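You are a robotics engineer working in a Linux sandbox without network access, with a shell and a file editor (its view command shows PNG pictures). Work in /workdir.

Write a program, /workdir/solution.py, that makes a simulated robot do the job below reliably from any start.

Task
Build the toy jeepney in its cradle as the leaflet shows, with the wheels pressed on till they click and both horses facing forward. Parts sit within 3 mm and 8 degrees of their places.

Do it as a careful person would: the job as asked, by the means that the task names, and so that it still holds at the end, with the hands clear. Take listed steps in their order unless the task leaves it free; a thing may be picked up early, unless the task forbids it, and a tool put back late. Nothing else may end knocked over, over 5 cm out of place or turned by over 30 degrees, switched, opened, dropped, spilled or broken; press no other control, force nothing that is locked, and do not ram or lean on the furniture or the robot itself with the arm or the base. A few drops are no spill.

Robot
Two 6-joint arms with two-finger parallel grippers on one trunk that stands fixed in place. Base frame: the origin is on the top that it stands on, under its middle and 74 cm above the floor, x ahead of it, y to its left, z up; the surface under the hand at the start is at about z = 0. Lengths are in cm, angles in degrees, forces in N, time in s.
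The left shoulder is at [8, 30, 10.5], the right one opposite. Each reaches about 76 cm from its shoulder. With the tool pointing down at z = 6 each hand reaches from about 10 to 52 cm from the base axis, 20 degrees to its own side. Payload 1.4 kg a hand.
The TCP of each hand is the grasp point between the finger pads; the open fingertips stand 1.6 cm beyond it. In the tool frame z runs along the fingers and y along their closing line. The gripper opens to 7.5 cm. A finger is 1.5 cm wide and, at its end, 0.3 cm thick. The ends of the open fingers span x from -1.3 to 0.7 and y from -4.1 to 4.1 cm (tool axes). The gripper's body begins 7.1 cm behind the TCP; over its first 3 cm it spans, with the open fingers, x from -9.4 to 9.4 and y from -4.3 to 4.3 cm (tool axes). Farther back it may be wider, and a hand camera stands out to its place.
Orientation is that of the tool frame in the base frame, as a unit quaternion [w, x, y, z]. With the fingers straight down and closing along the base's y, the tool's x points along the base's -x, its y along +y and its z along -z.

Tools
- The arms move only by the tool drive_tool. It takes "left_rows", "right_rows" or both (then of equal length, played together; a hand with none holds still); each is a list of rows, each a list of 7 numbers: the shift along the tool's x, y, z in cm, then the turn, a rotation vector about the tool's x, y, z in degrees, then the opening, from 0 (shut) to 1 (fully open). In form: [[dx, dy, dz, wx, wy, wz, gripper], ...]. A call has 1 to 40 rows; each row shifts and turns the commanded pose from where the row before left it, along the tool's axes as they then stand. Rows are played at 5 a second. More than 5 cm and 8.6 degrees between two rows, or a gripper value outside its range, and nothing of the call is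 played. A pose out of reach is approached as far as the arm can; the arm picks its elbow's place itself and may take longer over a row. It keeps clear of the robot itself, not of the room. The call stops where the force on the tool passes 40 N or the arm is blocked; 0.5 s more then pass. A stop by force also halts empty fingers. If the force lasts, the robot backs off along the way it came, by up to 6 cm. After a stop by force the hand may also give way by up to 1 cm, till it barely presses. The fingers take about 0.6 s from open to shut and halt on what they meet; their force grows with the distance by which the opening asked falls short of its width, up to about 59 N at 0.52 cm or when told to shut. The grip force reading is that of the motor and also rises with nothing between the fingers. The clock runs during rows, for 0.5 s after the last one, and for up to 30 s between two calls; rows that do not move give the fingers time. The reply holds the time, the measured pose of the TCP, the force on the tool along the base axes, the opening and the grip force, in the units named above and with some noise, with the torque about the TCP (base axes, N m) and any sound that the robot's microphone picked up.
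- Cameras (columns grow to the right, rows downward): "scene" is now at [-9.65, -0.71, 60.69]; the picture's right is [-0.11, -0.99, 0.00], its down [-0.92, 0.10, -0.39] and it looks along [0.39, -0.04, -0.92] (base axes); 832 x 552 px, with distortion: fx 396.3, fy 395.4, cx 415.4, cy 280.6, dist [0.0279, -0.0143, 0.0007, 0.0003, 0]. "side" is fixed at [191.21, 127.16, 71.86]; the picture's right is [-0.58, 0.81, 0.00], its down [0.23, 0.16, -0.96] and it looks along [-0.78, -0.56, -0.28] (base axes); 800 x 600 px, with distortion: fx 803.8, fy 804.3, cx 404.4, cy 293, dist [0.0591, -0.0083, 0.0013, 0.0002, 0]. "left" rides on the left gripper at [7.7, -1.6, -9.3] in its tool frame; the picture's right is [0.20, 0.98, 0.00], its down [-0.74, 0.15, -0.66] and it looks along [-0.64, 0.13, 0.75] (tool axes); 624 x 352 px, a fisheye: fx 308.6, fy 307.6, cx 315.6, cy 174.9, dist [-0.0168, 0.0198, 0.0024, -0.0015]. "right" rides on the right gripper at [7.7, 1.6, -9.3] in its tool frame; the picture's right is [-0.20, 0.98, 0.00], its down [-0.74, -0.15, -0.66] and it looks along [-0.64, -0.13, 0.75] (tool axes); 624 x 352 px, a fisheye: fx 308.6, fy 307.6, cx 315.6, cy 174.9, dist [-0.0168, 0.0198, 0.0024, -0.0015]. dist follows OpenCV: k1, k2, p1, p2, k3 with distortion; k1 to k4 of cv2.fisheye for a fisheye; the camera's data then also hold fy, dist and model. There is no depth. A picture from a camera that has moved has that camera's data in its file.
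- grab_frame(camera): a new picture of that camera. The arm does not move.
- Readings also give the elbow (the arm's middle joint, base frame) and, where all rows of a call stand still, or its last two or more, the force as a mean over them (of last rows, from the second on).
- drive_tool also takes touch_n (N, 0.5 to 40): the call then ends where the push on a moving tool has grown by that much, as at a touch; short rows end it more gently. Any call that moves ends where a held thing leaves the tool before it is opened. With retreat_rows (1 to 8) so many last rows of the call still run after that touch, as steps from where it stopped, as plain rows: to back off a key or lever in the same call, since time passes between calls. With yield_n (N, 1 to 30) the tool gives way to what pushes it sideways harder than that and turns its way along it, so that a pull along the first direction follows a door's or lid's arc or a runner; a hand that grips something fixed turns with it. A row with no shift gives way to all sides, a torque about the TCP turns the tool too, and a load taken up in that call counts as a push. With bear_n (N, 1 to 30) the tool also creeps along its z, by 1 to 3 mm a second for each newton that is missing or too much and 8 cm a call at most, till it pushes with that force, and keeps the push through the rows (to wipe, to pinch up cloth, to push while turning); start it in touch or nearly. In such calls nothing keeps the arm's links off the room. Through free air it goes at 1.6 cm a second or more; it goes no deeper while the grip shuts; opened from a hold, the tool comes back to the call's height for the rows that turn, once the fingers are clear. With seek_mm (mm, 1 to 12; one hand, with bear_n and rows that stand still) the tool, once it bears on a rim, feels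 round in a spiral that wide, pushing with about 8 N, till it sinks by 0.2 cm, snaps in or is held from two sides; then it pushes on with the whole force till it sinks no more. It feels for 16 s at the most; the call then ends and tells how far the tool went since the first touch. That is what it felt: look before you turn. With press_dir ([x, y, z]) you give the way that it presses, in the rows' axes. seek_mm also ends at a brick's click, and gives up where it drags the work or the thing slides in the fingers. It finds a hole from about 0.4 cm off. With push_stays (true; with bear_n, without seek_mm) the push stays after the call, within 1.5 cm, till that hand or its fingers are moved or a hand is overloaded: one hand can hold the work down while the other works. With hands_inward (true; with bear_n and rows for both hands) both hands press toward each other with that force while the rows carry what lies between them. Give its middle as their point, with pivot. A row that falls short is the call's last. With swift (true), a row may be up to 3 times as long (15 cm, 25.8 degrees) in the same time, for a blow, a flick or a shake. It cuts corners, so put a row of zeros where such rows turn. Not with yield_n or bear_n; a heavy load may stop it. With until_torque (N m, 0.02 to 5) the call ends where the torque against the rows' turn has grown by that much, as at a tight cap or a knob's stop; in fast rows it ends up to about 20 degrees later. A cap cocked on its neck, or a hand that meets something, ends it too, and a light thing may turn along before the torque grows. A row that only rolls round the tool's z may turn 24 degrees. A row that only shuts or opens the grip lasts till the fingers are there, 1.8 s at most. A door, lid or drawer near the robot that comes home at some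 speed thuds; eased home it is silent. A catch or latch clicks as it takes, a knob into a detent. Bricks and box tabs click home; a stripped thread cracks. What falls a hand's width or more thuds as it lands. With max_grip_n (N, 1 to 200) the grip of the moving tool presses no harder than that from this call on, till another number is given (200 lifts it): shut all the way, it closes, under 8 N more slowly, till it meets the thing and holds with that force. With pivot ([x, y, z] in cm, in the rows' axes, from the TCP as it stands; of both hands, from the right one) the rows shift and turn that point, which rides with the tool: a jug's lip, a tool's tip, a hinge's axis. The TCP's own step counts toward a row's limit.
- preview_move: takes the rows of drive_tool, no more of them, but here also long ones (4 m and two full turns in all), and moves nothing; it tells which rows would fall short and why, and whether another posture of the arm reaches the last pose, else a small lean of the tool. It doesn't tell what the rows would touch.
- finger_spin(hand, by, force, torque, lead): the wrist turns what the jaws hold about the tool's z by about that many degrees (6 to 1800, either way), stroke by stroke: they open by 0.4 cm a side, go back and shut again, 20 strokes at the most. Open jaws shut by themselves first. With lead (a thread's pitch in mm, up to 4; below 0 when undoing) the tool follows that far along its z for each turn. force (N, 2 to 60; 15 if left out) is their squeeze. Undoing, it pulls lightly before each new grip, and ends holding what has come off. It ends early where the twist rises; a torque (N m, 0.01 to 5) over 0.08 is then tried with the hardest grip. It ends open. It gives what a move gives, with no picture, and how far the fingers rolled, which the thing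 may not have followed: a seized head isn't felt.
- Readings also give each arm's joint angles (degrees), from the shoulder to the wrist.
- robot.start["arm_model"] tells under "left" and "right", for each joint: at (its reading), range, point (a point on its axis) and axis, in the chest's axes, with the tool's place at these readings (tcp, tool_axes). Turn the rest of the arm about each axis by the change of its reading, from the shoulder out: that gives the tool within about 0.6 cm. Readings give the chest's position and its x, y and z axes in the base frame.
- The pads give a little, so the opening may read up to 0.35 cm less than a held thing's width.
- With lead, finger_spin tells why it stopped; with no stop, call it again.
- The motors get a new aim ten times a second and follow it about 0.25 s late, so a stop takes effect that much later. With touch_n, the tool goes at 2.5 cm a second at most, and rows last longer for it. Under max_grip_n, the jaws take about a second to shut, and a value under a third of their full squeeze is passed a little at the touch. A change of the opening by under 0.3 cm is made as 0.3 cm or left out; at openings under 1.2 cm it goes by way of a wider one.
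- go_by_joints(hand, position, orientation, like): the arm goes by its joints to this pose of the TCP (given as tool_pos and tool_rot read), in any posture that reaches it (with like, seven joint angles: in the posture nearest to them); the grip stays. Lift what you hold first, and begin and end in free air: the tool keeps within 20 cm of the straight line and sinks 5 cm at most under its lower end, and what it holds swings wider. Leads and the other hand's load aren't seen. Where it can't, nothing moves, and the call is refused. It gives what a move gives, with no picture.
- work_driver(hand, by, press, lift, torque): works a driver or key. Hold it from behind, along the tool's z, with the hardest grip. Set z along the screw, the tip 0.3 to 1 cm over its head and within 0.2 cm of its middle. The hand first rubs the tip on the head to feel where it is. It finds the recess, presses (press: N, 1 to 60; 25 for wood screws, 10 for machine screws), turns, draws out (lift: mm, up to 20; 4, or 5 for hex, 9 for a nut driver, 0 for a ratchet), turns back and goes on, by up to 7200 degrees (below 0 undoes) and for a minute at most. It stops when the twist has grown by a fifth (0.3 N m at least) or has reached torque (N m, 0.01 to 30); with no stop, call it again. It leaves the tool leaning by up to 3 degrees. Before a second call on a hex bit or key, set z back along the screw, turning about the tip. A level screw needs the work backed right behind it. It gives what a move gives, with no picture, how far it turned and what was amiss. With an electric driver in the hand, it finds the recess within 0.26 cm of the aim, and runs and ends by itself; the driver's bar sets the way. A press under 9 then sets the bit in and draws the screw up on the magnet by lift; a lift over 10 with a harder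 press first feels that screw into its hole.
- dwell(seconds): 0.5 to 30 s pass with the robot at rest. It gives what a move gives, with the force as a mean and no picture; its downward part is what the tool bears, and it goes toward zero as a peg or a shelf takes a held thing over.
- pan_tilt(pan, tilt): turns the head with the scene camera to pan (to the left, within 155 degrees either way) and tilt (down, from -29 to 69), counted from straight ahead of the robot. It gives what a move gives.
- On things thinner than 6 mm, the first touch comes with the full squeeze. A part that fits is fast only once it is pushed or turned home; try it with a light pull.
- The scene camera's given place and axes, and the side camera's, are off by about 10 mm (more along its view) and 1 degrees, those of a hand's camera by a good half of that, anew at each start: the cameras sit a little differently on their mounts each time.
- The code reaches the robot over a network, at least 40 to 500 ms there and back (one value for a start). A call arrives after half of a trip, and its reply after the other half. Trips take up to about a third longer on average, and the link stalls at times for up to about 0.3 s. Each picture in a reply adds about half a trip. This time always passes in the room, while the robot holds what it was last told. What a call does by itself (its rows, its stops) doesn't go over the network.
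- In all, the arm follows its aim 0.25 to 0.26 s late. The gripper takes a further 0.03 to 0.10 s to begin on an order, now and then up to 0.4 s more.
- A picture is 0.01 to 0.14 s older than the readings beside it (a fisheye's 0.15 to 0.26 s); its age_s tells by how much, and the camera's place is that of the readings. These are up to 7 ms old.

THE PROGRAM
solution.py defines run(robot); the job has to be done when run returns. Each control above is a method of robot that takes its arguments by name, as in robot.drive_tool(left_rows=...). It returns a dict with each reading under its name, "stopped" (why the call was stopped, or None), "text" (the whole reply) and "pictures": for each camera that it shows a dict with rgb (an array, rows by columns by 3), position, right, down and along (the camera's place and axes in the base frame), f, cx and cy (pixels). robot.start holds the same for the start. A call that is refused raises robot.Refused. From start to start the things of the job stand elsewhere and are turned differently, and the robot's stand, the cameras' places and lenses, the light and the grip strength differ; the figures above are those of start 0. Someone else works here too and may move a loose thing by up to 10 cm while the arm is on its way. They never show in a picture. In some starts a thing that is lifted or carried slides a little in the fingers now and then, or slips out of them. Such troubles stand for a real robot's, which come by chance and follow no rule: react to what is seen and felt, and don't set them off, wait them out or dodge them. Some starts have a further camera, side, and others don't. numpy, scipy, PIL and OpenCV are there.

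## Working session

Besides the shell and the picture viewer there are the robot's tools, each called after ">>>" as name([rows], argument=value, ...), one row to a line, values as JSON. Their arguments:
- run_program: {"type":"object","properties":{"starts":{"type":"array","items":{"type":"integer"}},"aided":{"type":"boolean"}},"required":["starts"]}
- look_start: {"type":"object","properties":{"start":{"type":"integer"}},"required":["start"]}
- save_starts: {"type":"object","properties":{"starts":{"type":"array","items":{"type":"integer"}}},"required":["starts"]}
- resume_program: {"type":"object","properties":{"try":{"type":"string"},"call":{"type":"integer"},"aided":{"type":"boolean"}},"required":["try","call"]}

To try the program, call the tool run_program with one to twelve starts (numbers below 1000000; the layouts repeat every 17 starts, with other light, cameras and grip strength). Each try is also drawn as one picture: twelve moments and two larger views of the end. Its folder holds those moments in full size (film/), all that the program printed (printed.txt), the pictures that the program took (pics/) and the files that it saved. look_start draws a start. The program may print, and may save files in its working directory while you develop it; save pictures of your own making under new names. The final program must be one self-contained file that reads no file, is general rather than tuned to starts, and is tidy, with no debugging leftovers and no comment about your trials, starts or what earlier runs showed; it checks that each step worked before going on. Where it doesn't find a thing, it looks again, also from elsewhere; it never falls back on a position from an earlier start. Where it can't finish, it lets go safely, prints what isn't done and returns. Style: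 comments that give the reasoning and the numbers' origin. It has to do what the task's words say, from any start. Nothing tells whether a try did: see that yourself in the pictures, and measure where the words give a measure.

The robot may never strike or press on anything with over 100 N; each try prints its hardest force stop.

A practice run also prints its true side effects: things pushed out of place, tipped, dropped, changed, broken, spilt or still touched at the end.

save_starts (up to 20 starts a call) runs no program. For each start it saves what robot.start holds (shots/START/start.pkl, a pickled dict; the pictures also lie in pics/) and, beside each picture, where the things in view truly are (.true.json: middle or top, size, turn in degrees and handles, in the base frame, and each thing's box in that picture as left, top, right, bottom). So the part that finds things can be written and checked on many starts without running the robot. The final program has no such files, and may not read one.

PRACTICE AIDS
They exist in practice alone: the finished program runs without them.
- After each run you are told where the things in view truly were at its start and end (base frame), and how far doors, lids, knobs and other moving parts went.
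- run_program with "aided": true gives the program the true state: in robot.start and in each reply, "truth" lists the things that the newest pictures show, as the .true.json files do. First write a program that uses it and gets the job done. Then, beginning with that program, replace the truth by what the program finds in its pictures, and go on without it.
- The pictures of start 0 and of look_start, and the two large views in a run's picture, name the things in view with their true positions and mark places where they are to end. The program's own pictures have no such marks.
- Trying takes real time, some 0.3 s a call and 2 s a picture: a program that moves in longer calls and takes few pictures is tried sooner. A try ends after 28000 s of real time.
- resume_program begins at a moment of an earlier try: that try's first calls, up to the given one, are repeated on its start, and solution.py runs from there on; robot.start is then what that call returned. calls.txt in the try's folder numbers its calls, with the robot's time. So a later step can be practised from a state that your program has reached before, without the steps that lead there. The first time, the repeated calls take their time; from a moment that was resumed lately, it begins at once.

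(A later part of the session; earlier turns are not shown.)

```bash
cd /workdir && cat src/k_scout.py
```

```text
# ----------------------------------------------------------------------------------------------
# Looking for things.
# ----------------------------------------------------------------------------------------------
FOLDED = np.array([-20, 88, 79, 0]) * DEG       # shoulder to swing, with the hand high and near its foot
IN_SLOT = spread((0.08, 0.08, 0.02), (1, 1, 2))


class Scout:
    """The arms, all the things, and the ways of finding out where these are."""

    def __init__(self, robot):
        self.world = World(robot.start)
        self.arms = {hand: Arm(robot, self.world, hand) for hand in self.world.hands.values()}
        self.left, self.right = self.arms.values()
        self.chassis = self.world.add("chassis")
        self.boards = {side: self.world.add(name + " board") for side, name in ((1, "left"), (-1, "right"))}
        self.leaflet = self.world.add("leaflet")
        self.missing = {self.leaflet}       # not worth another search until they are needed
        self.loose = [self.world.add(kind) for kind in ("roof", "bonnet", "bench", "bench", "sign")]
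        self.roof, self.bonnet, *self.benches, self.sign = self.loose
        # The sign's slot in the right board is empty.
        self.stock = {side: [] for side in SIDES}
        for side, board in self.boards.items():
            for kind, T, _ in board_slots(side)[:5 if side > 0 else 4]:
                self.stock[side].append(self.world.add(kind))
                self.stock[side][-1].put(board, T, IN_SLOT)

    def survey(self):
        """The left camera sweeps the table from high up, and all things are sought in its pictures.
        The fingers show in them too, open and nearly shut, which tells how the camera sits."""
        world, shots = self.world, []
        for arm in (self.right, self.left):
            with contextlib.suppress(Setback):
                arm.open_to(1.2)        # nothing is known yet, and open fingers sweep wider
                arm.travel(np.r_[arm.q[0], FOLDED, arm.q[5]])
        for slew in (78, 56, 34, 12, -10, -32, -54, -72):
            with contextlib.suppress(Setback):
                self.left.travel(np.array([slew, -18, 84, 80, 10, 95]) * DEG, OPEN if slew > 20 else 1.2)
            shots.append(self.left.shoot())
        for k in (2, 3, 1, 4):
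            world.track(shots[k], self.left.hand)
        things = (self.chassis, *self.boards.values(), self.leaflet, *self.loose)
        sure = {thing: self.find_in(shots, thing) > 0.5 for thing in things}
        sure[self.sign] &= any(world.read_sign(shot, self.sign) for shot in shots if self.sign.known)
        self.to_present()
        for arm in self.arms.values():
            arm.hand.parking = self.parking(arm)
        for thing in things:
            if not sure[thing] and thing is not self.leaflet:
                with contextlib.suppress(Setback):
                    self.search(thing, () if thing.known else shots)
                    if not thing.known:     # a part that is overlooked could be knocked over
                        self.search(thing)
        if self.chassis.known and not self.leaflet.known:
            with contextlib.suppress(Setback):
                self.find_in([self.view(apply(self.chassis.pose, (15, 0, 10)))], self.leaflet)

    def to_present(self):
        """To read an earlier picture, a hand is imagined where it was then; this undoes that."""
        for arm in self.arms.values():
            arm.to_present()

    def parking(self, arm):
        """A folded posture, to which the arm can swing freely, that points away from all the work.
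        If there is room, the upper arm stands upright, lest its elbow be in the other arm's way."""
        q = np.array([np.r_[slew, FOLDED, 0] for slew in np.arange(-135, 136, 15) * DEG])
        work = np.array([thing.pose[:3, 3] for thing in self.world.things if thing.known] +
                        [other.links.foot for other in self.arms if other is not arm.hand])
        away = cKDTree(work).query(arm.hand.links.forward(q)[0][:, :3, 3] * (1, 1, 0))[0]
        space = Space(self.world, arm.hand, OPEN)
        clear, now = space.clearance(q), np.abs(q[:, 0] - arm.q[0]).argmin()
        tightest = np.array([clear[min(k, now):max(k, now) + 1].min() for k in range(len(q))])
        folded = q[np.argmax(np.minimum(away, 35) + 10 * tightest - np.abs(q[:, 0]))]
        upright = folded + np.array([0, 22, -14, 0, 0, 0]) * DEG
        return upright if space.clearance(upright)[0] > 3.5 else folded

    def use(self, hand):
        """Gives the arm of that hand, with the other one out of its way."""
        for other in self.arms.values():
            if other.hand is not hand and np.abs(other.q - other.hand.parking).max() > 0.1:
                other.travel(other.hand.parking)
        return self.arms[hand]

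    def find_in(self, shots, thing, near=None):
        """Seeks a thing afresh in these pictures, anywhere or near a place. Gives the score."""
        side = next((side for side, board in self.boards.items() if board is thing), 0)

        def where(place):
            if self.chassis.known:      # the boards flank it, and the leaflet stands behind it
                x, y, _ = apply(inv(self.chassis.pose), [*place, 0])
                if side * y < 0 or (thing is self.leaflet and np.hypot(x - 30, y) > 25):
                    return False
            return near is None or np.linalg.norm(place - near[:2]) < 16
        # A board is sought together with its wheels and panel, which tell its ends apart.
        carried = [solid for part in self.world.things if part.holder is thing and part.kind in ("wheel", "panel")
                   for solid in moved(part.shape.solids, part.local)]
        # The bonnet is too squat to be knocked over: it tumbles only by a fall.
        turns = TUMBLED.get(thing.kind, ()) if thing.handled or thing is not self.bonnet else ()
        rests = [resting(thing.kind, turn) for turn in [(0, 0, 0), *turns]]
        score = self.world.find(thing, shots, rests, Shape(thing.shape.solids + carried), where)
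        if score and thing is self.leaflet and self.chassis.known and (inv(self.chassis.pose) @ thing.pose)[0, 0] < 0.9:
            thing.local, score = None, 0        # it has to face the jeepney
        if score and thing in self.loose and self.may_lean(thing):
            thing.loosen(spread((0.3, 0.3, 0.5), (8, 8, 2)))
        if score:
            self.world.track_in(shots, thing)
        self.to_present()
        return score

    def may_lean(self, thing):
        """A thing that seems to touch another may lie on it."""
        skin = apply(thing.pose, thing.shape.skin)
        return gaps(skin, np.zeros(len(skin)), self.world.bodies([thing])).min() < 0.5

    def vantage(self, place, without=(), eyes=(), facing=None):
        """An arm and a posture with a clear view of the place, from elsewhere than these `eyes`,
        and if possible of a face with the normal `facing`."""
        options, bodies = [], self.world.bodies(without)
        aim = np.array([0, -np.sin(12 * DEG), np.cos(12 * DEG)])      # the fingers fill the lower half
        for hand, arm in self.arms.items():
            slew = np.arctan2(*(place - hand.links.foot)[1::-1])
            q = np.array([(slew, 0, np.pi / 2, (90 - lean) * DEG, 0, roll * DEG)
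                          for lean in (-25, -5, 15, 35, 55) for roll in (-100, -60, -25, 0, 25, 60, 100)])
            cameras = np.tile(hand.links.forward(q)[0] @ hand.camera.local, (4, 1, 1))
            distance, sight = np.repeat([20, 25, 32, 42], len(q)), cameras[:, :3, :3] @ aim
            cameras[:, :3, 3] = place - distance[:, None] * sight
            q, room = hand.postures(cameras @ inv(hand.camera.local))
            clear = Space(self.world, hand, OPEN, other_parked=True).clearance(q)
            hidden = cast([(shape, shift(-place) @ T) for shape, T in bodies], -sight)[0] < distance
            cost = distance / 8 + 5 * (1 + sight[:, 2]) + 0.4 * np.abs(q - arm.q).sum(1) + 20 * hidden
            cost += sum(6 * ramp(sight @ unit(place - eye), 0.8, 1) for eye in eyes)
            cost += 2 * (arm is self.right) + 10 * (arm.load is not None)
            cost += 0 if facing is None else 10 * ramp(np.abs(sight @ facing), 0.65, 0.3)
            options += [(cost[k], len(options) + k, arm, q[k]) for k in np.flatnonzero((room > 0.05) & (clear > 2.5))]
        if not options:
            raise Setback("no view of the place")
        return min(options, key=lambda option: option[0])[2:]

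    def view(self, place, without=(), eyes=(), facing=None):
        arm, q = self.vantage(place, without, eyes, facing)
        self.use(arm.hand).travel(q, None if arm.load else OPEN)
        return arm.shoot()

    def study(self, shot, *things):
        """Follows the things and what holds them; tells for each whether it is where it should be.
        The fingers and the jeepney so far serve as landmarks, the clearest first, as a scrap of an edge
        may be taken for its neighbour. Loose things close by are checked too: they may have been moved."""
        world, found = self.world, {}
        if shot.width > 0.3:        # shut fingers hide each other's edges
            world.track(shot, shot.hand)
        self.take_bearings(shot)
        asked = [link for thing in things for link in thing.chain if link.known]
        distance = {thing: np.linalg.norm(thing.pose[:3, 3] - shot.hand.camera.pose[:3, 3])
                    for thing in world.things if thing.known and thing not in asked}
        marks = [thing for thing in distance if self.chassis in thing.chain[:-1] and thing.kind != "horse" and distance[thing] < 28]
        for thing in sorted(marks + [self.chassis] * self.chassis.known, key=lambda thing: -world.clearness(shot, thing)):
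            found[thing] = world.follow(shot, thing) if thing is self.chassis else world.track(shot, thing)
        for thing in asked:
            if thing not in found:
                found[thing] = world.follow(shot, thing)
        for thing in things[:1]:
            if thing in (self.bonnet, self.roof) and thing in found and self.faces_the_other_way(shot, thing):
                found[thing] = world.track(shot, thing)
        for thing in distance:
            if thing.holder is None and thing not in (self.leaflet, self.chassis) and distance[thing] < 35:
                thing.lost = world.follow(shot, thing) is False and distance[thing] < 28
        trace("look", self, shot, things, found)
        return found

    def take_bearings(self, shot):
        """In a new posture a camera may be centimetres off. Any one part of the jeepney could then be
        matched with the wrong ones of its many parallel edges, so it is first matched as a whole."""
        world, chassis = self.world, self.chassis
        built_in = [thing for thing in world.things if thing.known and chassis in thing.chain[:-1]]
        shot.hand.stand_at(shot.q, shot.width)
        if built_in and np.trace(world.belief.doubt(world.belief.between(shot.hand.camera, chassis)[1])[:3, :3]) > 0.6 ** 2:
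            world.track(shot, chassis, world.match(shot, chassis, chassis.noise(spread(0.15, 0.5)), built_in))

    def faces_the_other_way(self, shot, thing):
        """From afar, the two ends of the bonnet or the roof look alike. A close picture tells them
        apart, by 0.08 or more of the score; the belief is then set right."""
        if isinstance(thing.holder, Hand) or thing.tumbled or any(other.holder is thing for other in self.world.things):
            return False
        believed = self.world.match(shot, thing)
        thing.turn(HALF_TURN)
        turned = self.world.match(shot, thing, thing.noise(NUDGED[0]))
        if turned.score > max(0.45, believed.score + 0.06) and turned.amount > believed.amount + 50:
            thing.loosen(NUDGED[0])
            return True
        thing.turn(HALF_TURN)
        return False

    def look(self, arm, *things):
        return self.study(arm.shoot(), *things)

    def shown(self, shot, places):
        """Which of the places a picture shows, from near enough to find a small part there."""
        shot.hand.stand_at(shot.q, shot.width)
        seen, scene = apply(inv(shot.hand.camera.pose), places), self.world.scene(shot.hand)
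        self.arms[shot.hand].to_present()
        distance = np.linalg.norm(seen, axis=1)
        return shot.view.shows(shot.view.project(seen), 25) & (distance < 55) & (cast(scene, unit(seen))[0] > distance - 2)

    def keep_above(self, thing):
        """A lost thing may be anywhere within 10 cm. The arms rise above all that room; it is given."""
        top = 7.5 if thing in self.boards.values() else 4.5
        fence = [(Shape([rod((0, 0), thing.shape.radius + 10, 2, 0, top, ANY)]), shift(thing.pose[:3, 3] * (1, 1, 0)))]
        for hand, arm in self.arms.items():
            space = Space(self.world, hand, OPEN)
            q = np.array([arm.q, *space.exits(arm.q)])
            centres, radii = arm_balls(hand, q, OPEN)
            free = np.array([gaps(balls, radii, fence).min() > 1 for balls in centres])
            if not free[0] and (free & (space.clearance(q) > 1)).any():
                arm.travel(q[np.argmax(free & (space.clearance(q) > 1))])
        return fence

    def search(self, thing, shots=()):
        """Seeks a thing that is lost, or not sure; `shots` have been searched for it in vain."""
        thing.lost = True
        self.missing.discard(thing)
        with self.world.fence(self.keep_above(thing) if thing.placed else []):
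            if not any(self.spotted(shot, thing) for shot in self.sweep(thing, shots)):
                self.missing.add(thing)

    def sweep(self, thing, shots):
        """Pictures of where the thing was, from two sides, then of what none has shown, nearest first."""
        grid = np.array([(x, y, 1.5) for x in range(-25, 71, 6) for y in range(-45, 96, 6)])
        places = grid[self.world.on_table(grid, -12)]
        start = apply(thing.pose, thing.shape.centre) if thing.placed else places.mean(0)
        # What has fallen lies on top of what is there, but not on the robot or the leaflet.
        start[2] = max(start[2], min(heights(self.world.bodies(), start[None])[0], 12))
        places[:, 2] += heights(self.world.bodies(), places)
        places = places[heights(self.world.fixtures + [(t.shape, t.pose) for t in [self.leaflet] if t.known], places) < 1]
        places = places[np.argsort(np.linalg.norm(places - start, axis=1))]
        unseen, eyes = np.ones(len(places), bool), []
        for shot in shots:
            unseen &= ~self.shown(shot, places)
        for k in range(16):
            place = start if k < 2 and thing.placed else places[unseen.argmax()]
            unseen &= np.linalg.norm(places - place, axis=1) > 1
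            try:
                shot = self.view(place + RANDOM.normal(0, (2, 2, 0)), eyes=eyes[-1:])    # no two searches alike
            except Setback:
                continue
            eyes.append(shot.hand.camera.pose[:3, 3])
            unseen &= ~self.shown(shot, places)
            unseen |= not unseen.any()
            yield shot

    def spotted(self, shot, thing):
        """Whether the picture shows a lost thing: in its slot after all, or else somewhere else."""
        self.study(shot, *thing.chain[-2:-1])
        if thing.holder is not None:
            thing.lost = False
            for _ in range(2 * thing.known):
                if self.world.follow(shot, thing):
                    return True
                thing.put(thing.holder, thing.home, IN_SLOT)        # a false match may have led the belief astray
        if thing.kind == "horse":
            return self.find_horse(shot, thing)
        return bool(self.find_in([shot], thing)) and self.confirm(thing, shot)

    def find_horse(self, shot, horse):
        """One picture can't tell how a horse lies. So the likeliest patch is looked at from four
        sides, at last broadside, as long as it goes on looking like one."""
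        horse.lost, shots, eyes = True, [], []
        patches = sorted(self.world.blobs(shot, horse), key=lambda patch: -patch[0])[:5]
        fits = [self.world.fit_horse([shot], np.r_[place, horse.shape.centre[2]]) for _, place in patches]
        score, T = max(fits, key=lambda fit: fit[0], default=(0, None))
        while score > GOOD_SCORE and len(shots) < 4:
            self.to_present()
            middle = apply(T, horse.shape.centre)
            shots.append(self.view(middle, (), eyes, T[:3, 1] if len(shots) > 1 else None))
            self.study(shots[-1])
            eyes.append(shots[-1].hand.camera.pose[:3, 3])
            score, T = self.world.fit_horse(shots, middle)
        if score > GOOD_SCORE:
            horse.put(None, T, spread((0.2, 0.2, 0.03), (1, 1, 4)))
            self.world.track_in(shots, horse)
        self.to_present()
        return horse.known

    def confirm(self, thing, shot):
        """A find counts if it was seen well and whole, or else if a look from elsewhere bears it out.
        A sign has to be read: other yellow things look like it, and it may be upside down."""
        middle, eyes, is_sign = apply(thing.pose, thing.shape.centre), [shot.hand.camera.pose[:3, 3]], thing is self.sign
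        corners = apply(inv(shot.hand.camera.pose) @ thing.pose, thing.shape.skin)
        whole = shot.view.shows(shot.view.project(corners), 10).all() and np.linalg.norm(middle - eyes[0]) < 30
        well_seen = whole and self.world.match(shot, thing).score > 0.62
        if well_seen and not self.may_lean(thing) and (not is_sign or self.world.read_sign(shot, thing)):
            return True
        second = self.view(middle, [thing], eyes, thing.pose[:3, 0] if is_sign else None)
        enough = 0.45 if thing in self.boards.values() else 0.7     # a board's edges are faint
        as_expected = self.study(second, thing)[thing] and self.world.match(second, thing).score > enough
        if as_expected or self.find_in([second], thing, middle):
            well_seen &= bool(self.world.track(shot, thing))
            if is_sign and not any(self.world.read_sign(picture, thing) for picture in (second, shot)):
                thing.lost = not (well_seen and thing.pose[2, 2] > 0.8)
        self.to_present()
        return thing.known
```

```bash
cd /workdir && cat src/e_belief.py src/f_world.py
```

```text
# ----------------------------------------------------------------------------------------------
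# Belief. One Kalman filter holds the arms' errors and the poses of all things. So every picture
# also calibrates the arm, and the doubt about "this part, seen from that slot" is always known.
# ----------------------------------------------------------------------------------------------
def spread(cm, degrees):
    return np.r_[np.broadcast_to(cm, 3), np.broadcast_to(degrees, 3) * DEG]


class Belief:
    SIZE = 200

    def __init__(self):
        self.cov, self.members, self.used = np.zeros((self.SIZE, self.SIZE)), [], 0

    def enrol(self, member, count):
        self.members.append(member)
        self.used += count
        return slice(self.used - count, self.used)

    def rewrite(self, slot, rows, noise):
        """The errors in `slot` become `rows` times the present errors, plus fresh noise."""
        self.cov[slot] = rows @ self.cov
        self.cov[:, slot] = self.cov @ rows.T
        self.cov[slot, slot] += noise

    def between(self, a, b):
        """The pose of b in the frame of a, and how it depends on the errors."""
        (A, by_a), (B, by_b) = a.locate(), b.locate()
        T = inv(A) @ B
        return T, by_b - adjoint(inv(T)) @ by_a

    def doubt(self, rows):
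        return rows @ self.cov @ rows.T

    def learn(self, rows, cov, step, info):
        """Takes in a fit that began with covariance `cov`, made `step` and brought `info`."""
        gain = self.cov @ rows.T
        change = gain @ np.linalg.solve(cov, step)
        self.cov -= gain @ np.linalg.solve(np.eye(len(step)) + info @ cov, info) @ gain.T
        self.cov = (self.cov + self.cov.T) / 2
        for member in self.members:
            member.nudge(change[member.slot])


class Thing:
    """A body whose pose is reckoned in its holder's frame: table (None), hand or other thing."""

    def __init__(self, belief, kind):
        self.belief, self.kind, self.shape = belief, kind, SHAPES.get(kind)
        self.slot = belief.enrol(self, 6)
        self.holder = self.local = self.home = None
        self.lost = self.handled = self.found_loose = False

    @property
    def chain(self):
        """The things that carry it, from the table or hand on, and then itself."""
        return [*self.holder.chain, self] if isinstance(self.holder, Thing) else [self]

    @property
    def placed(self):
        """It has a pose, even if only the one where it was last seen."""
        return self.chain[0].local is not None

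    @property
    def known(self):
        return self.placed and not any(link.lost for link in self.chain)

    @property
    def pose(self):
        return self.local if self.holder is None else self.holder.pose @ self.local

    @property
    def tumbled(self):
        return bool(self.pose[2, 2] < 0.8)

    def locate(self):
        T, rows = (np.eye(4), np.zeros((6, Belief.SIZE))) if self.holder is None else self.holder.locate()
        rows = adjoint(inv(self.local)) @ rows
        rows[:, self.slot] += np.eye(6)
        return T @ self.local, rows

    def nudge(self, step):
        if self.local is not None:
            self.local = self.local @ twist(step)

    def noise(self, sigma):
        """The covariance, in its own axes, for these deviations along its holder's axes.
        A thing in a hand turns about the pads."""
        turn = adjoint(inv(self.local) @ shift(PAD if isinstance(self.holder, Hand) else self.local[:3, 3]))
        return turn @ np.diag(sigma ** 2) @ turn.T

    def put(self, holder, local, sigma):
        """Forgets what was known and starts afresh."""
        self.holder, self.local, self.home, self.lost = holder, local, local, False
        self.belief.rewrite(self.slot, np.zeros((6, Belief.SIZE)), self.noise(sigma))

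    def hand_to(self, holder, sigma):
        """Changes the holder; the thing stays where it is, within `sigma`."""
        self.local, rows = self.locate() if holder is None else self.belief.between(holder, self)
        self.holder = holder
        self.belief.rewrite(self.slot, rows, self.noise(sigma))

    def gripped_by(self, hand, grip, sigma):
        """The pads centre the thing and turn it into line with them; the rest of its pose stays."""
        kept, (T, rows) = np.array([1, 0, 1, 0, 1, 0]), self.belief.between(hand, self)
        off = untwist(shift(-PAD) @ T @ grip @ shift(PAD))
        self.holder, self.local, self.handled = hand, shift(PAD) @ twist(kept * off) @ shift(-PAD) @ inv(grip), True
        rows = adjoint(inv(self.local) @ shift(PAD)) @ np.diag(kept) @ adjoint(shift(-PAD) @ T) @ rows
        self.belief.rewrite(self.slot, rows, self.noise(sigma))

    def turn(self, T):
        """It is where it was thought to be, but turned in a way that its outline doesn't show."""
        self.local = self.local @ T
        self.belief.rewrite(self.slot, adjoint(inv(T)) @ np.eye(Belief.SIZE)[self.slot], 0)

    def fall(self):
        """It has left the fingers and lies somewhere below them."""
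        T = self.pose
        self.holder, self.local, self.lost = None, shift(-apply(T, self.shape.a)[:, 2].min() * UP) @ T, True

    def loosen(self, sigma):
        self.belief.cov[self.slot, self.slot] += self.noise(sigma)


class Hand:
    """Where the fingers truly are, given the joint readings. The errors are those of the joints'
    zeros, their sag under gravity, the arm's foot, and a rest that changes with the posture."""
    DRIFT = spread(0.08, 0.2)
    MASSES = np.array([1.3, 1.0, 0.7, 0.8]) * 0.098     # upper arm, forearm, wrist, hand; N m per cm

    def __init__(self, belief, model):
        self.belief, self.links = belief, Linkage(model)
        self.slot = belief.enrol(self, 24)
        self.errors, self.q, self.width = np.zeros(24), None, None
        zero, sag = np.full(6, 2.0 * DEG), np.array([0, 0.1, 0.15, 0.6, 0.6, 0.6]) * DEG
        belief.cov[self.slot, self.slot] = np.diag(np.r_[zero, sag, spread(0.2, 0.3), self.DRIFT] ** 2)

    def nudge(self, step):
        self.errors += step

    def stand_at(self, q, width):
        if self.q is not None and q is not self.q:
            kept = 0.98 * np.exp(-np.linalg.norm(q - self.q) / 0.5)
            drift = slice(self.slot.stop - 6, self.slot.stop)
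            self.errors[18:] *= kept
            self.belief.rewrite(drift, kept * np.eye(Belief.SIZE)[drift], np.diag(self.DRIFT ** 2) * (1 - kept ** 2))
        self.q, self.width = q, width

    def torques(self, q):
        T, joints, _ = self.links.forward(q + 1e-4 * np.eye(7, 6, -1))
        heights = np.c_[(joints[:, :2, 2] + joints[:, 1:3, 2]) / 2, joints[:, 3, 2], (T @ [1, 0, -9, 1])[:, 2]]
        return (heights[0] - heights[1:]) @ self.MASSES * 1e4

    def bias(self, q):
        return self.errors[:6] + self.errors[6:12] * self.torques(q)

    def pose_at(self, q):
        return twist(self.errors[12:18]) @ self.links.forward(q + self.bias(q))[0][0] @ twist(self.errors[18:])

    def postures(self, T):
        """Joint readings and their room for many true tool poses; good to a few millimetres."""
        return self.links.inverse(inv(twist(self.errors[12:18])) @ T, self.bias(self.q))

    def posture(self, T):
        """The same for one pose, but exact."""
        q, T = self.q, inv(twist(self.errors[12:18])) @ T @ inv(twist(self.errors[18:]))
        for _ in range(3):
            (q,), (room,) = self.links.inverse(T, self.bias(q))
        return q, room

    @property
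    def pose(self):
        return self.pose_at(self.q)

    @property
    def shape(self):
        return hand_shape(round(self.width, 2))

    def locate(self):
        T, by_joint = self.pose, self.links.jacobian(self.q + self.bias(self.q))
        rows = np.zeros((6, Belief.SIZE))
        rows[:, self.slot] = np.c_[by_joint, by_joint * self.torques(self.q), adjoint(inv(T)), np.eye(6)]
        return T, rows


# ----------------------------------------------------------------------------------------------
# The world: which things there are, finding them in pictures, and following them.
# ----------------------------------------------------------------------------------------------
Shot = collections.namedtuple("Shot", "hand q width view")

KEY_COLOUR = {"leaflet": PAPER, "chassis": BLACK, "left board": WOOD, "right board": WOOD, "roof": BLUE,
              "bonnet": RED, "bench": GREEN, "sign": CREAM, "wheel": BLACK, "panel": YELLOW, "windscreen": RED,
              "horse": GLINT}
HALF_TURN = flat(0, 0, np.pi)
LOOK_ALIKE_TURNED = ("bench", "sign", "panel", "windscreen")     # by that half turn
ON_TABLE = spread((2, 2, 0.03), (0.2, 0.2, 12))
PROPPED = spread((0, 0, 0.6), (8, 8, 0))        # the further doubt about a part that lies on others
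MODEL_ERROR = np.diag(spread(0.015, 0.1) ** 2)      # what no number of pictures averages out
SIZE_ERROR = 0.04       # cm; blur swells or shrinks an outline, which passes for a change of distance
NUDGED = [spread((0.25, 0.25, 0.1), (1, 1, 2)), spread((1, 1, 0.3), (3, 3, 10))]
SLID = [spread((0.3, 0.02, 0.3), (0.5, 6, 0.5)), spread((0.8, 0.05, 0.8), (2, 20, 2))]
GOOD_SCORE = 0.35
LEGIBLE = 0.62      # the correlation with the sign's word; stripes and edges stay below it
# Plain shapes fit on scraps of other things, so they have to fit better to count as found.
SCORE_TO_FIND = collections.defaultdict(lambda: 0.42, sign=0.62, bench=0.5, leaflet=0.55)


def quaternion_pose(reading, name):
    return pose(Rotation.from_quat(np.roll(reading[name + "_tool_rot"], -1)).as_matrix(), reading[name + "_tool_pos"])


def joined(thing, parts):
    """The shape of a thing together with these parts, as they stand."""
    more = [solid for part in parts for solid in moved(part.shape.solids, inv(thing.pose) @ part.pose)]
    return Shape(thing.shape.solids + more) if more else thing.shape


class World:
    def __init__(self, start):
        self.belief, self.things, self.hands, self.fenced_off = Belief(), [], {}, []
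        for name in ("left", "right"):
            hand = self.hands[name] = Hand(self.belief, start["arm_model"][name])
            picture = start["pictures"][name]
            axes = Rotation.from_matrix(np.c_[picture["right"], picture["down"], picture["along"]]).as_matrix()
            hand.name, hand.tints = name, []
            View(picture, hand.tints)
            hand.camera = Thing(self.belief, "camera")
            hand.camera.put(hand, inv(quaternion_pose(start, name)) @ pose(axes, picture["position"]), spread(0.5, 0.6))
        self.fixtures = [(POLE, np.eye(4))] + [(FOOT, shift(hand.links.foot)) for hand in self.hands.values()]

    def add(self, kind):
        self.things.append(Thing(self.belief, kind))
        return self.things[-1]

    def bodies(self, without=()):
        return self.fixtures + [(t.shape, t.pose) for t in self.things if t.known and t not in without]

    def obstacles(self, without=()):
        """A thing that is lost may well be about where it was, so that place is shunned too."""
        things = [t for t in self.things if t.placed and not any(link in without for link in t.chain)]
        return self.fixtures + self.fenced_off + [(t.shape, t.pose) for t in things]

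    @contextlib.contextmanager
    def fence(self, bodies):
        """For a while, these count as obstacles too."""
        self.fenced_off = bodies
        try:
            yield
        finally:
            self.fenced_off = []

    def on_table(self, places, margin):
        """The table surely spans the outline round all that stands on it."""
        corners = np.vstack([apply(T, shape.skin) for shape, T in self.bodies()])
        outline = cv2.convexHull(corners[corners[:, 2] < 1.5, :2].astype(np.float32))
        return np.array([cv2.pointPolygonTest(outline, (float(x), float(y)), True) > margin for x, y, _ in places])

    def scene(self, hand, without=()):
        """All that the hand's camera may see, in its frame."""
        to_camera, mount = inv(hand.camera.pose), inv(hand.camera.local)
        own = [(SLIDES, mount)] + [(hand.shape, mount)] * (hand not in without)
        return own + [(shape, to_camera @ T) for shape, T in self.bodies(without)]

    def match(self, shot, thing, more_doubt=0, together_with=()):
        shot.hand.stand_at(shot.q, shot.width)
        T, rows = self.belief.between(shot.hand.camera, thing)
        cov = self.belief.doubt(rows) + MODEL_ERROR + more_doubt
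        sight = (thing.shape.centre - inv(T)[:3, 3]) * SIZE_ERROR / thing.shape.radius
        cov[:3, :3] += np.outer(sight, sight)
        scene = [(joined(thing, together_with), T)] + self.scene(shot.hand, [thing, *together_with])
        match = Match(shot.view, scene, cov)
        match.rows, match.cov, match.scene = rows, cov, scene
        return match

    def track(self, shot, thing, match=None):
        """Corrects the belief by this picture. True if the thing is where it should be, False if
        it is not, None if the picture can't tell."""
        match = match or self.match(shot, thing)
        found = bool(match.score > GOOD_SCORE and match.surprise < 6)
        trace("track", self, shot, thing, match, found)
        if found:
            self.belief.learn(match.rows, match.cov, match.step, match.info)
            return True
        # A board that has been moved still covers most of its old place; its long edges decide.
        if thing in self.hands.values() or not match.length:
            return None
        gone = match.length > 250 if thing.kind.endswith("board") else presence(shot.view, match.scene) < 0.5
        return False if gone else None

    def follow(self, shot, thing):
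        """Tracks a thing that may have been nudged, or may have slid in the fingers. It takes a good
        view to make out that the chassis has moved in its cradle."""
        match = self.match(shot, thing)
        if match.length > 250 * (thing.kind == "chassis") and (match.score < 0.55 or match.surprise > 4):
            sigmas = SLID if isinstance(thing.holder, Hand) else NUDGED
            if thing.holder is None:        # on the table it stays level, and the cradle has little play
                sigmas = [sigma * (1, 1, 0, 0, 0, 1) for sigma in sigmas[:1 if thing.kind == "chassis" else 2]]
            other, sigma = max(((self.match(shot, thing, thing.noise(sigma)), sigma) for sigma in sigmas), key=lambda pair: pair[0].amount)
            if other.score > max(0.45, match.score + (0.12 if match.surprise < 4 else -0.02)) and other.amount > 0.9 * match.amount:
                thing.loosen(sigma)
                match = None
        return self.track(shot, thing, match)

    def clearness(self, shot, thing):
        """The length (px) of the thing's edges that the picture should show."""
        shot.hand.stand_at(shot.q, shot.width)
        scene = [(thing.shape, inv(shot.hand.camera.pose) @ thing.pose)] + self.scene(shot.hand, [thing])
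        return Edges(shot.view, scene, 3, most=60).length

    def track_in(self, shots, thing):
        """Tracks a thing through the clearest of these pictures."""
        for shot in sorted(shots, key=lambda shot: -self.clearness(shot, thing))[:4]:
            self.track(shot, thing)

    def read_sign(self, shot, sign):
        """Whether the sign's word can be read; if it stands on its head, the belief is set right."""
        shot.hand.stand_at(shot.q, shot.width)
        upright, inverted = lettering(shot.view, inv(shot.hand.camera.pose) @ sign.pose)
        legible = max(upright, inverted) > LEGIBLE and abs(upright - inverted) > 0.1
        trace("read", upright, inverted)
        if legible and inverted > upright:
            sign.turn(pose(rot([np.pi, 0, 0]), 2 * sign.shape.centre))
        return legible

    def blobs(self, shot, thing):
        """Patches of the thing's colour that nothing known accounts for: (merit, place on the table)."""
        hand, view, stride = shot.hand, shot.view, 2
        hand.stand_at(shot.q, shot.width)
        camera, classes = hand.camera.pose, view.classes[0][::stride, ::stride].astype(int)
        colour = KEY_COLOUR[thing.kind]
        rows, columns = np.nonzero(classes[..., colour] > 150)
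        pixels = np.c_[columns, rows] * stride
        rays = view.rays(pixels)
        down = -(rays @ camera[2, :3])
        distance = (camera[2, 3] - thing.shape.centre[2]) / np.maximum(down, 1e-3)
        places = apply(camera, rays * distance[:, None])
        keep = np.flatnonzero(view.shows(pixels) & (np.linalg.norm(places[:, :2] - (25, 20), axis=1) < 85))
        expected = cast(self.scene(hand, [thing]), rays[keep])[2]
        taken = keep[(expected != TABLE) & ((expected != WOOD) | (colour in (WOOD, GLINT)))]
        weight = np.ones(len(rows))
        weight[keep[expected == WOOD]] = 0.2 if colour in (YELLOW, CREAM) else 1      # it may be the wood itself

        def with_rim(i):
            mask = np.zeros(classes.shape[:2], np.uint8)
            mask[rows[i], columns[i]] = 1
            return cv2.dilate(mask, np.ones((3, 3)))
        keep = keep[with_rim(taken)[rows[keep], columns[keep]] == 0]        # known things are a little off
        area = np.sort(thing.shape.hi.max(0) - thing.shape.lo.min(0))[1:].prod()
        area /= 6 if thing.kind == "panel" else 1       # little more than its rail is yellow
        # In cold light the boards look yellow, and in warm light yellow looks like wood.
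        for by in (-100, 0, 180) if colour in (YELLOW, CREAM) else (-255,):
            keep = keep[(classes[..., colour] - classes[..., WOOD])[rows[keep], columns[keep]] > by]
            labels = cv2.connectedComponents(with_rim(keep))[1][rows[keep], columns[keep]]
            for label in np.flatnonzero(np.bincount(labels) > 5):
                i = keep[labels == label]
                share = (distance[i] ** 2).sum() * (stride / view.focal[0]) ** 2 / area
                if 0.08 < share < 2.5:
                    yield np.sqrt(len(i)) * min(share, 0.8, 0.8 / share) * weight[i].mean(), np.median(places[i, :2], axis=0)

    def let_down(self, thing, T):
        """How a part would rest on the things that are there, if on a bare table it had the pose T."""
        skin, middle = apply(T, thing.shape.skin), apply(T, thing.shape.centre)
        floor = heights(self.bodies([thing]), skin)
        if (floor < skin[:, 2] + 0.1).all():
            return T
        levers = np.c_[np.ones(len(skin)), (skin - middle)[:, :2]]
        rise, *slope = linprog((1, 0, 0), -levers, skin[:, 2] - floor, bounds=[(None, None), (-0.8, 0.8), (-0.8, 0.8)]).x
        return shift(middle + rise * UP) @ pose(rot([slope[1], -slope[0], 0])) @ shift(-middle) @ T

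    def fit_at(self, shot, thing, shape, place, rests):
        """The best match for a thing whose colour shows at `place`, and that lies in one of these
        ways, turned anyhow. The sign, or a part that has fallen, may lie on other things."""
        shot.hand.stand_at(shot.q, shot.width)
        others, rng, tries = self.scene(shot.hand, [thing]), np.random.default_rng(0), []
        (camera, by_camera), loose = shot.hand.camera.locate(), max(0.8, shape.radius / 5)
        eye, spot = camera[:3, 3], np.r_[place, thing.shape.centre[2]]
        coloured = 5.2 * UP if thing.kind == "panel" else thing.shape.centre

        def behind(point, height):      # the point at that height on the same line of sight
            return eye + (point - eye) * (eye[2] - height) / (eye[2] - point[2])

        def to_sight(T):
            return shift(behind(spot, apply(T, coloured)[2]) - apply(T, coloured))

        def ways_to_lie(on_table):
            on_table = T = plain = to_sight(on_table) @ on_table
            for _ in range(3 if thing.kind == "sign" or (thing.placed and thing.kind in FACES) else 0):
                T = self.let_down(thing, on_table)
                on_table = to_sight(T) @ on_table
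            return [(plain, False)] if np.allclose(T, plain) else [(plain, True), (to_sight(T) @ T, True)]
        for rest in rests:
            half_turn, turned = thing.kind in LOOK_ALIKE_TURNED and rest[2, 2] > 0.9, []
            for T, propped in (way for yaw in np.arange(0, 180 if half_turn else 360, 30) * DEG
                               for way in ways_to_lie(flat(*place, yaw) @ rest)):
                own = adjoint(pose(T[:3, :3].T))
                cov = own @ np.diag((spread((loose, loose, 0.1), (1, 1, 12)) + propped * PROPPED) ** 2) @ own.T
                cov += self.belief.doubt(adjoint(inv(T) @ camera) @ by_camera)
                step, merit, _ = rough_step(shot.view, [(shape, inv(camera) @ T)] + others, cov, rng)
                turned.append((merit, inv(camera) @ T @ twist(step), cov, rest, propped))
            tries += sorted(turned, key=lambda t: -t[0])[:4]
        matches = []
        for _, T, cov, rest, propped in tries:
            match = Match(shot.view, [(shape, T)] + others, cov / 3)
            T = camera @ match.pose
            middle = behind(apply(T, shape.centre), apply(rest, shape.centre)[2])
            match.shot, match.propped = shot, propped
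            match.legible = thing.kind == "sign" and match.score > GOOD_SCORE and max(lettering(shot.view, match.pose)) > LEGIBLE
            match.lying = T if propped else flat(*middle[:2], yaw_of(T @ inv(rest))) @ rest
            matches.append(match)
        return max(matches, key=lambda match: (match.legible, match.evidence))

    def fit_horse(self, shots, place):
        """The score (a correlation) and the pose of the horse that best explains these pictures of a
        place on the table. Its edges hardly show there, so its faces are compared."""
        moves = np.array([(x, y, 0) for x in range(-18, 19) for y in range(-18, 19) if np.hypot(x, y) <= 18])     # mm
        pictures, best = [], (0, None)
        for shot in shots:
            shot.hand.stand_at(shot.q, shot.width)
            camera = shot.hand.camera.pose
            points, axes = window(camera[:3, 3], place, 48)
            seen = apply(inv(camera), points)
            pixels = shot.view.project(seen)
            bare = (cast(self.scene(shot.hand), unit(seen).reshape(-1, 3))[1] < 0).reshape(97, 97) & shot.view.shows(pixels)
            bare = minimum_filter(bare, 9)
            red, green, blue = np.moveaxis(np.log(shot.view.colours(pixels) + 10), -1, 0)
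            looks = np.dstack([3 * green - 1.5 * (red + blue), green])
            looks = np.clip(looks - (np.median(looks[bare], axis=0) if bare.any() else 0), -0.6, 0.3) * bare[..., None]
            pictures.append((camera[:3, 3], sharpened(looks), *np.rint(moves @ axes.T + 18).astype(int).T))
        for turn, yaw in itertools.product([(0, 0, 0), *TUMBLED["horse"]], np.arange(0, 360, 10) * DEG):
            T, scores = flat(*place[:2], yaw) @ resting("horse", turn), 0
            for eye, picture, columns, rows in pictures:
                alike = cv2.matchTemplate(picture, mirror_image(SHAPES["horse"], T, eye, place), cv2.TM_CCORR_NORMED)
                alike = 0.2 * alike + 0.8 * cv2.dilate(alike, np.ones((7, 7)))      # the cameras may be 3 mm off
                scores = scores + alike[rows, columns] / len(pictures)
            if scores.max() > best[0]:
                best = scores.max(), shift(moves[scores.argmax()] / 10) @ T
        trace("horse", self, shots, place, best)
        return best

    def find(self, thing, shots, rests, shape=None, where=None):
        """Searches the pictures for a thing that lies on the table, at places that `where` allows.
        Gives the score of the find, or 0."""
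        thing.lost = True
        blobs = [(merit, k, place) for k, shot in enumerate(shots) for merit, place in self.blobs(shot, thing)
                 if where is None or where(place)]
        matches, tried = [], []
        for _, k, place in sorted(blobs, key=lambda blob: -blob[0]):
            if not any(j == k and np.linalg.norm(place - other) < 1 for j, other in tried):
                tried.append((k, place))
                matches.append(self.fit_at(shots[k], thing, shape or thing.shape, place, rests))
                trace("fit", self, shots[k], thing, matches[-1], place)
            good = [match.legible if thing.kind == "sign" else match.score > 0.5 for match in matches]
            if sum(good) > 1 or len(tried) == (14 if thing.kind == "sign" else 8):
                break
        matches = [match for match in matches if match.legible or (match.score > SCORE_TO_FIND[thing.kind] and match.evidence > 1)]
        best = max(matches, key=lambda match: (match.legible, match.evidence), default=None)
        if best is None:
            return 0
        thing.put(None, best.lying, ON_TABLE + best.propped * PROPPED)
        thing.found_loose = True
        best.shot.hand.stand_at(best.shot.q, best.shot.width)
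        T, rows = self.belief.between(best.shot.hand.camera, thing)
        cov, info = self.belief.doubt(rows) + MODEL_ERROR, best.info / 4
        step = np.linalg.solve(np.linalg.inv(cov) + info, info @ untwist(inv(T) @ best.pose))
        self.belief.learn(rows, cov, step, info)
        return best.score
```

```bash
cd /workdir && cat ev.sh seg.sh pre.py t132.py; ls runs 2>/dev/null | tail -5; ls | head -100
```

```text
grep -E "MOVE|SETBACK|CHECKP|   drag|NOWAY|stopped in|END|Error|WRONG|m    board |   early" $(ls -d runs/*$1)/log.txt | sed -E 's/ +/ /g; s/grip (-?[0-9.]+ ){3}\|/g/; s/CHECKPOINT/CK/; s/ call.*//; s/ [0-9.]+ [0-9.]+m / /; s/ g [-0-9. ]*skew/ sk/; s/ sk -?0 -?0 -?0//; s/MOVE //; s/SETBACK/!/; s/ cost//; s/ left / L /; s/ right / R /; s/ to / >/' | awk '/^CK/{printf "[%s]",$2; next}{printf "%s;", substr($0,1,90)}END{print ""}'
# seg.sh RUN from to : condensed log
awk -v a=$2 -v b=$3 '$1+0>=a && $1+0<=b' $(ls -d runs/*$1)/log.txt | grep -v -E "   fit|corners" | sed -E 's/ +/ /g; s/ [0-9.]+ [0-9.]+m / /; s/in hand.*//; s/stops so far.*//; s/ w [0-9.]+//; s/look (.*)\|\|/look/' | cut -c1-${4:-130}
# SRC=.. python pre.py RUN method n1 n2 .. : replay, dump (builder, args) on ENTRY of Scout.method at these calls -> /tmp/rp/RUN_method_n_k.pkl
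import os,sys; os.environ['OMP_NUM_THREADS']=os.environ['OPENBLAS_NUM_THREADS']='1'
import devrun,load
from devrun import *
name,method=sys.argv[1:3]; want=sorted(map(int,sys.argv[3:])); d=glob.glob(f'/workdir/runs/*{name}')[-1]
src=open('/workdir/replay.py').read(); exec(src[src.index('def records'):src.index('def hook')])
inner=getattr(Scout,method); count=collections.Counter()
def wrapped(B,*a,**k):
    if R.n in want:
        for arm in B.arms.values(): arm.robot=None
        pickle.dump((B,a,R.truth),open(f'/tmp/rp/{name}_{method}_{R.n}_{count[R.n]}.pkl','wb')); count[R.n]+=1
        for arm in B.arms.values(): arm.robot=R
    return inner(B,*a,**k)
setattr(Scout,method,wrapped); TR['hook']=lambda *a:None; Space.route=devrun._route
exec(src[src.index('cks=['):]); print(dict(count))
from load import *
import load
def hook(what,*a):
    if what=='track': W,shot,t,m,f=a; log.append(f"{getattr(t,'kind','hand')}{'' if f else '!'} {m.score:.2f}/{getattr(m,'surprise',0):.1f}/{m.length:.0f}")
TR['hook']=hook
for f in sorted(glob.glob('/tmp/rp/*_study_*'))[int(sys.argv[1])::2]:
    B,a,truth=pickle.load(open(f,'rb')); shot=a[0]; W=B.world; log=[]
    shot.hand.stand_at(shot.q,shot.width); d=np.sqrt(W.belief.doubt(W.belief.between(shot.hand.camera,B.chassis)[1]).diagonal()[:3]); c0=W.belief.between(B.chassis,shot.hand.camera)[0]; t0=time.time()
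    B.study(*a); t=a[1] if len(a)>1 else None
    print(os.path.basename(f)[4:-6],d.round(1),'cam moved',(W.belief.between(B.chassis,shot.hand.camera)[0]-c0)[:3,3].round(1),t and (t.kind,(inv(B.chassis.pose)@t.pose)[:3,3].round(2)),f'{time.time()-t0:.1f}s\n    ',', '.join(log))
022_start199
022_start200
022_start201
022_start202
022_start203
STOPBG
__pycache__
bg.sh
build.py
cal1.pkl
cal1.py
cal2.py
cal3.pkl
cal3.py
crop.py
dev.py
devrun.py
ds.py
dumps.py
e1.py
e130.py
e131.py
e132.py
e2.py
e3.py
e4.py
ed.py
endpose.py
ev.sh
fake.py
far.py
fr.pkl
fr2.pkl
gen1.py
gen2.py
hops.py
ins.py
kerr.py
kin.py
lay.py
leaf.py
load.py
looks.py
mem.txt
mj.py
mk_sign.py
mkds.py
mksv.py
mont.py
o1.txt
o2.txt
ov.py
par.pkl
path1.pkl
path2.pkl
pecks.py
pics
plot.py
pm.py
pool.pkl
pre.py
rec.py
rect.py
replay.py
runs
seg.sh
shots
sol_019.py
sol_021.py
sol_main.py
solution.py
src
src_011
src_012
src_013
src_014
src_015
src_016
src_017
src_019
src_020
src_021
src_022
start0
sv
t1.py
t10.py
t100.py
t101.py
t102.py
t103.py
t104.py
t105.py
t106.py
t107.py
t108.py
t109.py
t11.py
t110.py
t111.py
t112.py
t113.py
t114.py
t115.py
```

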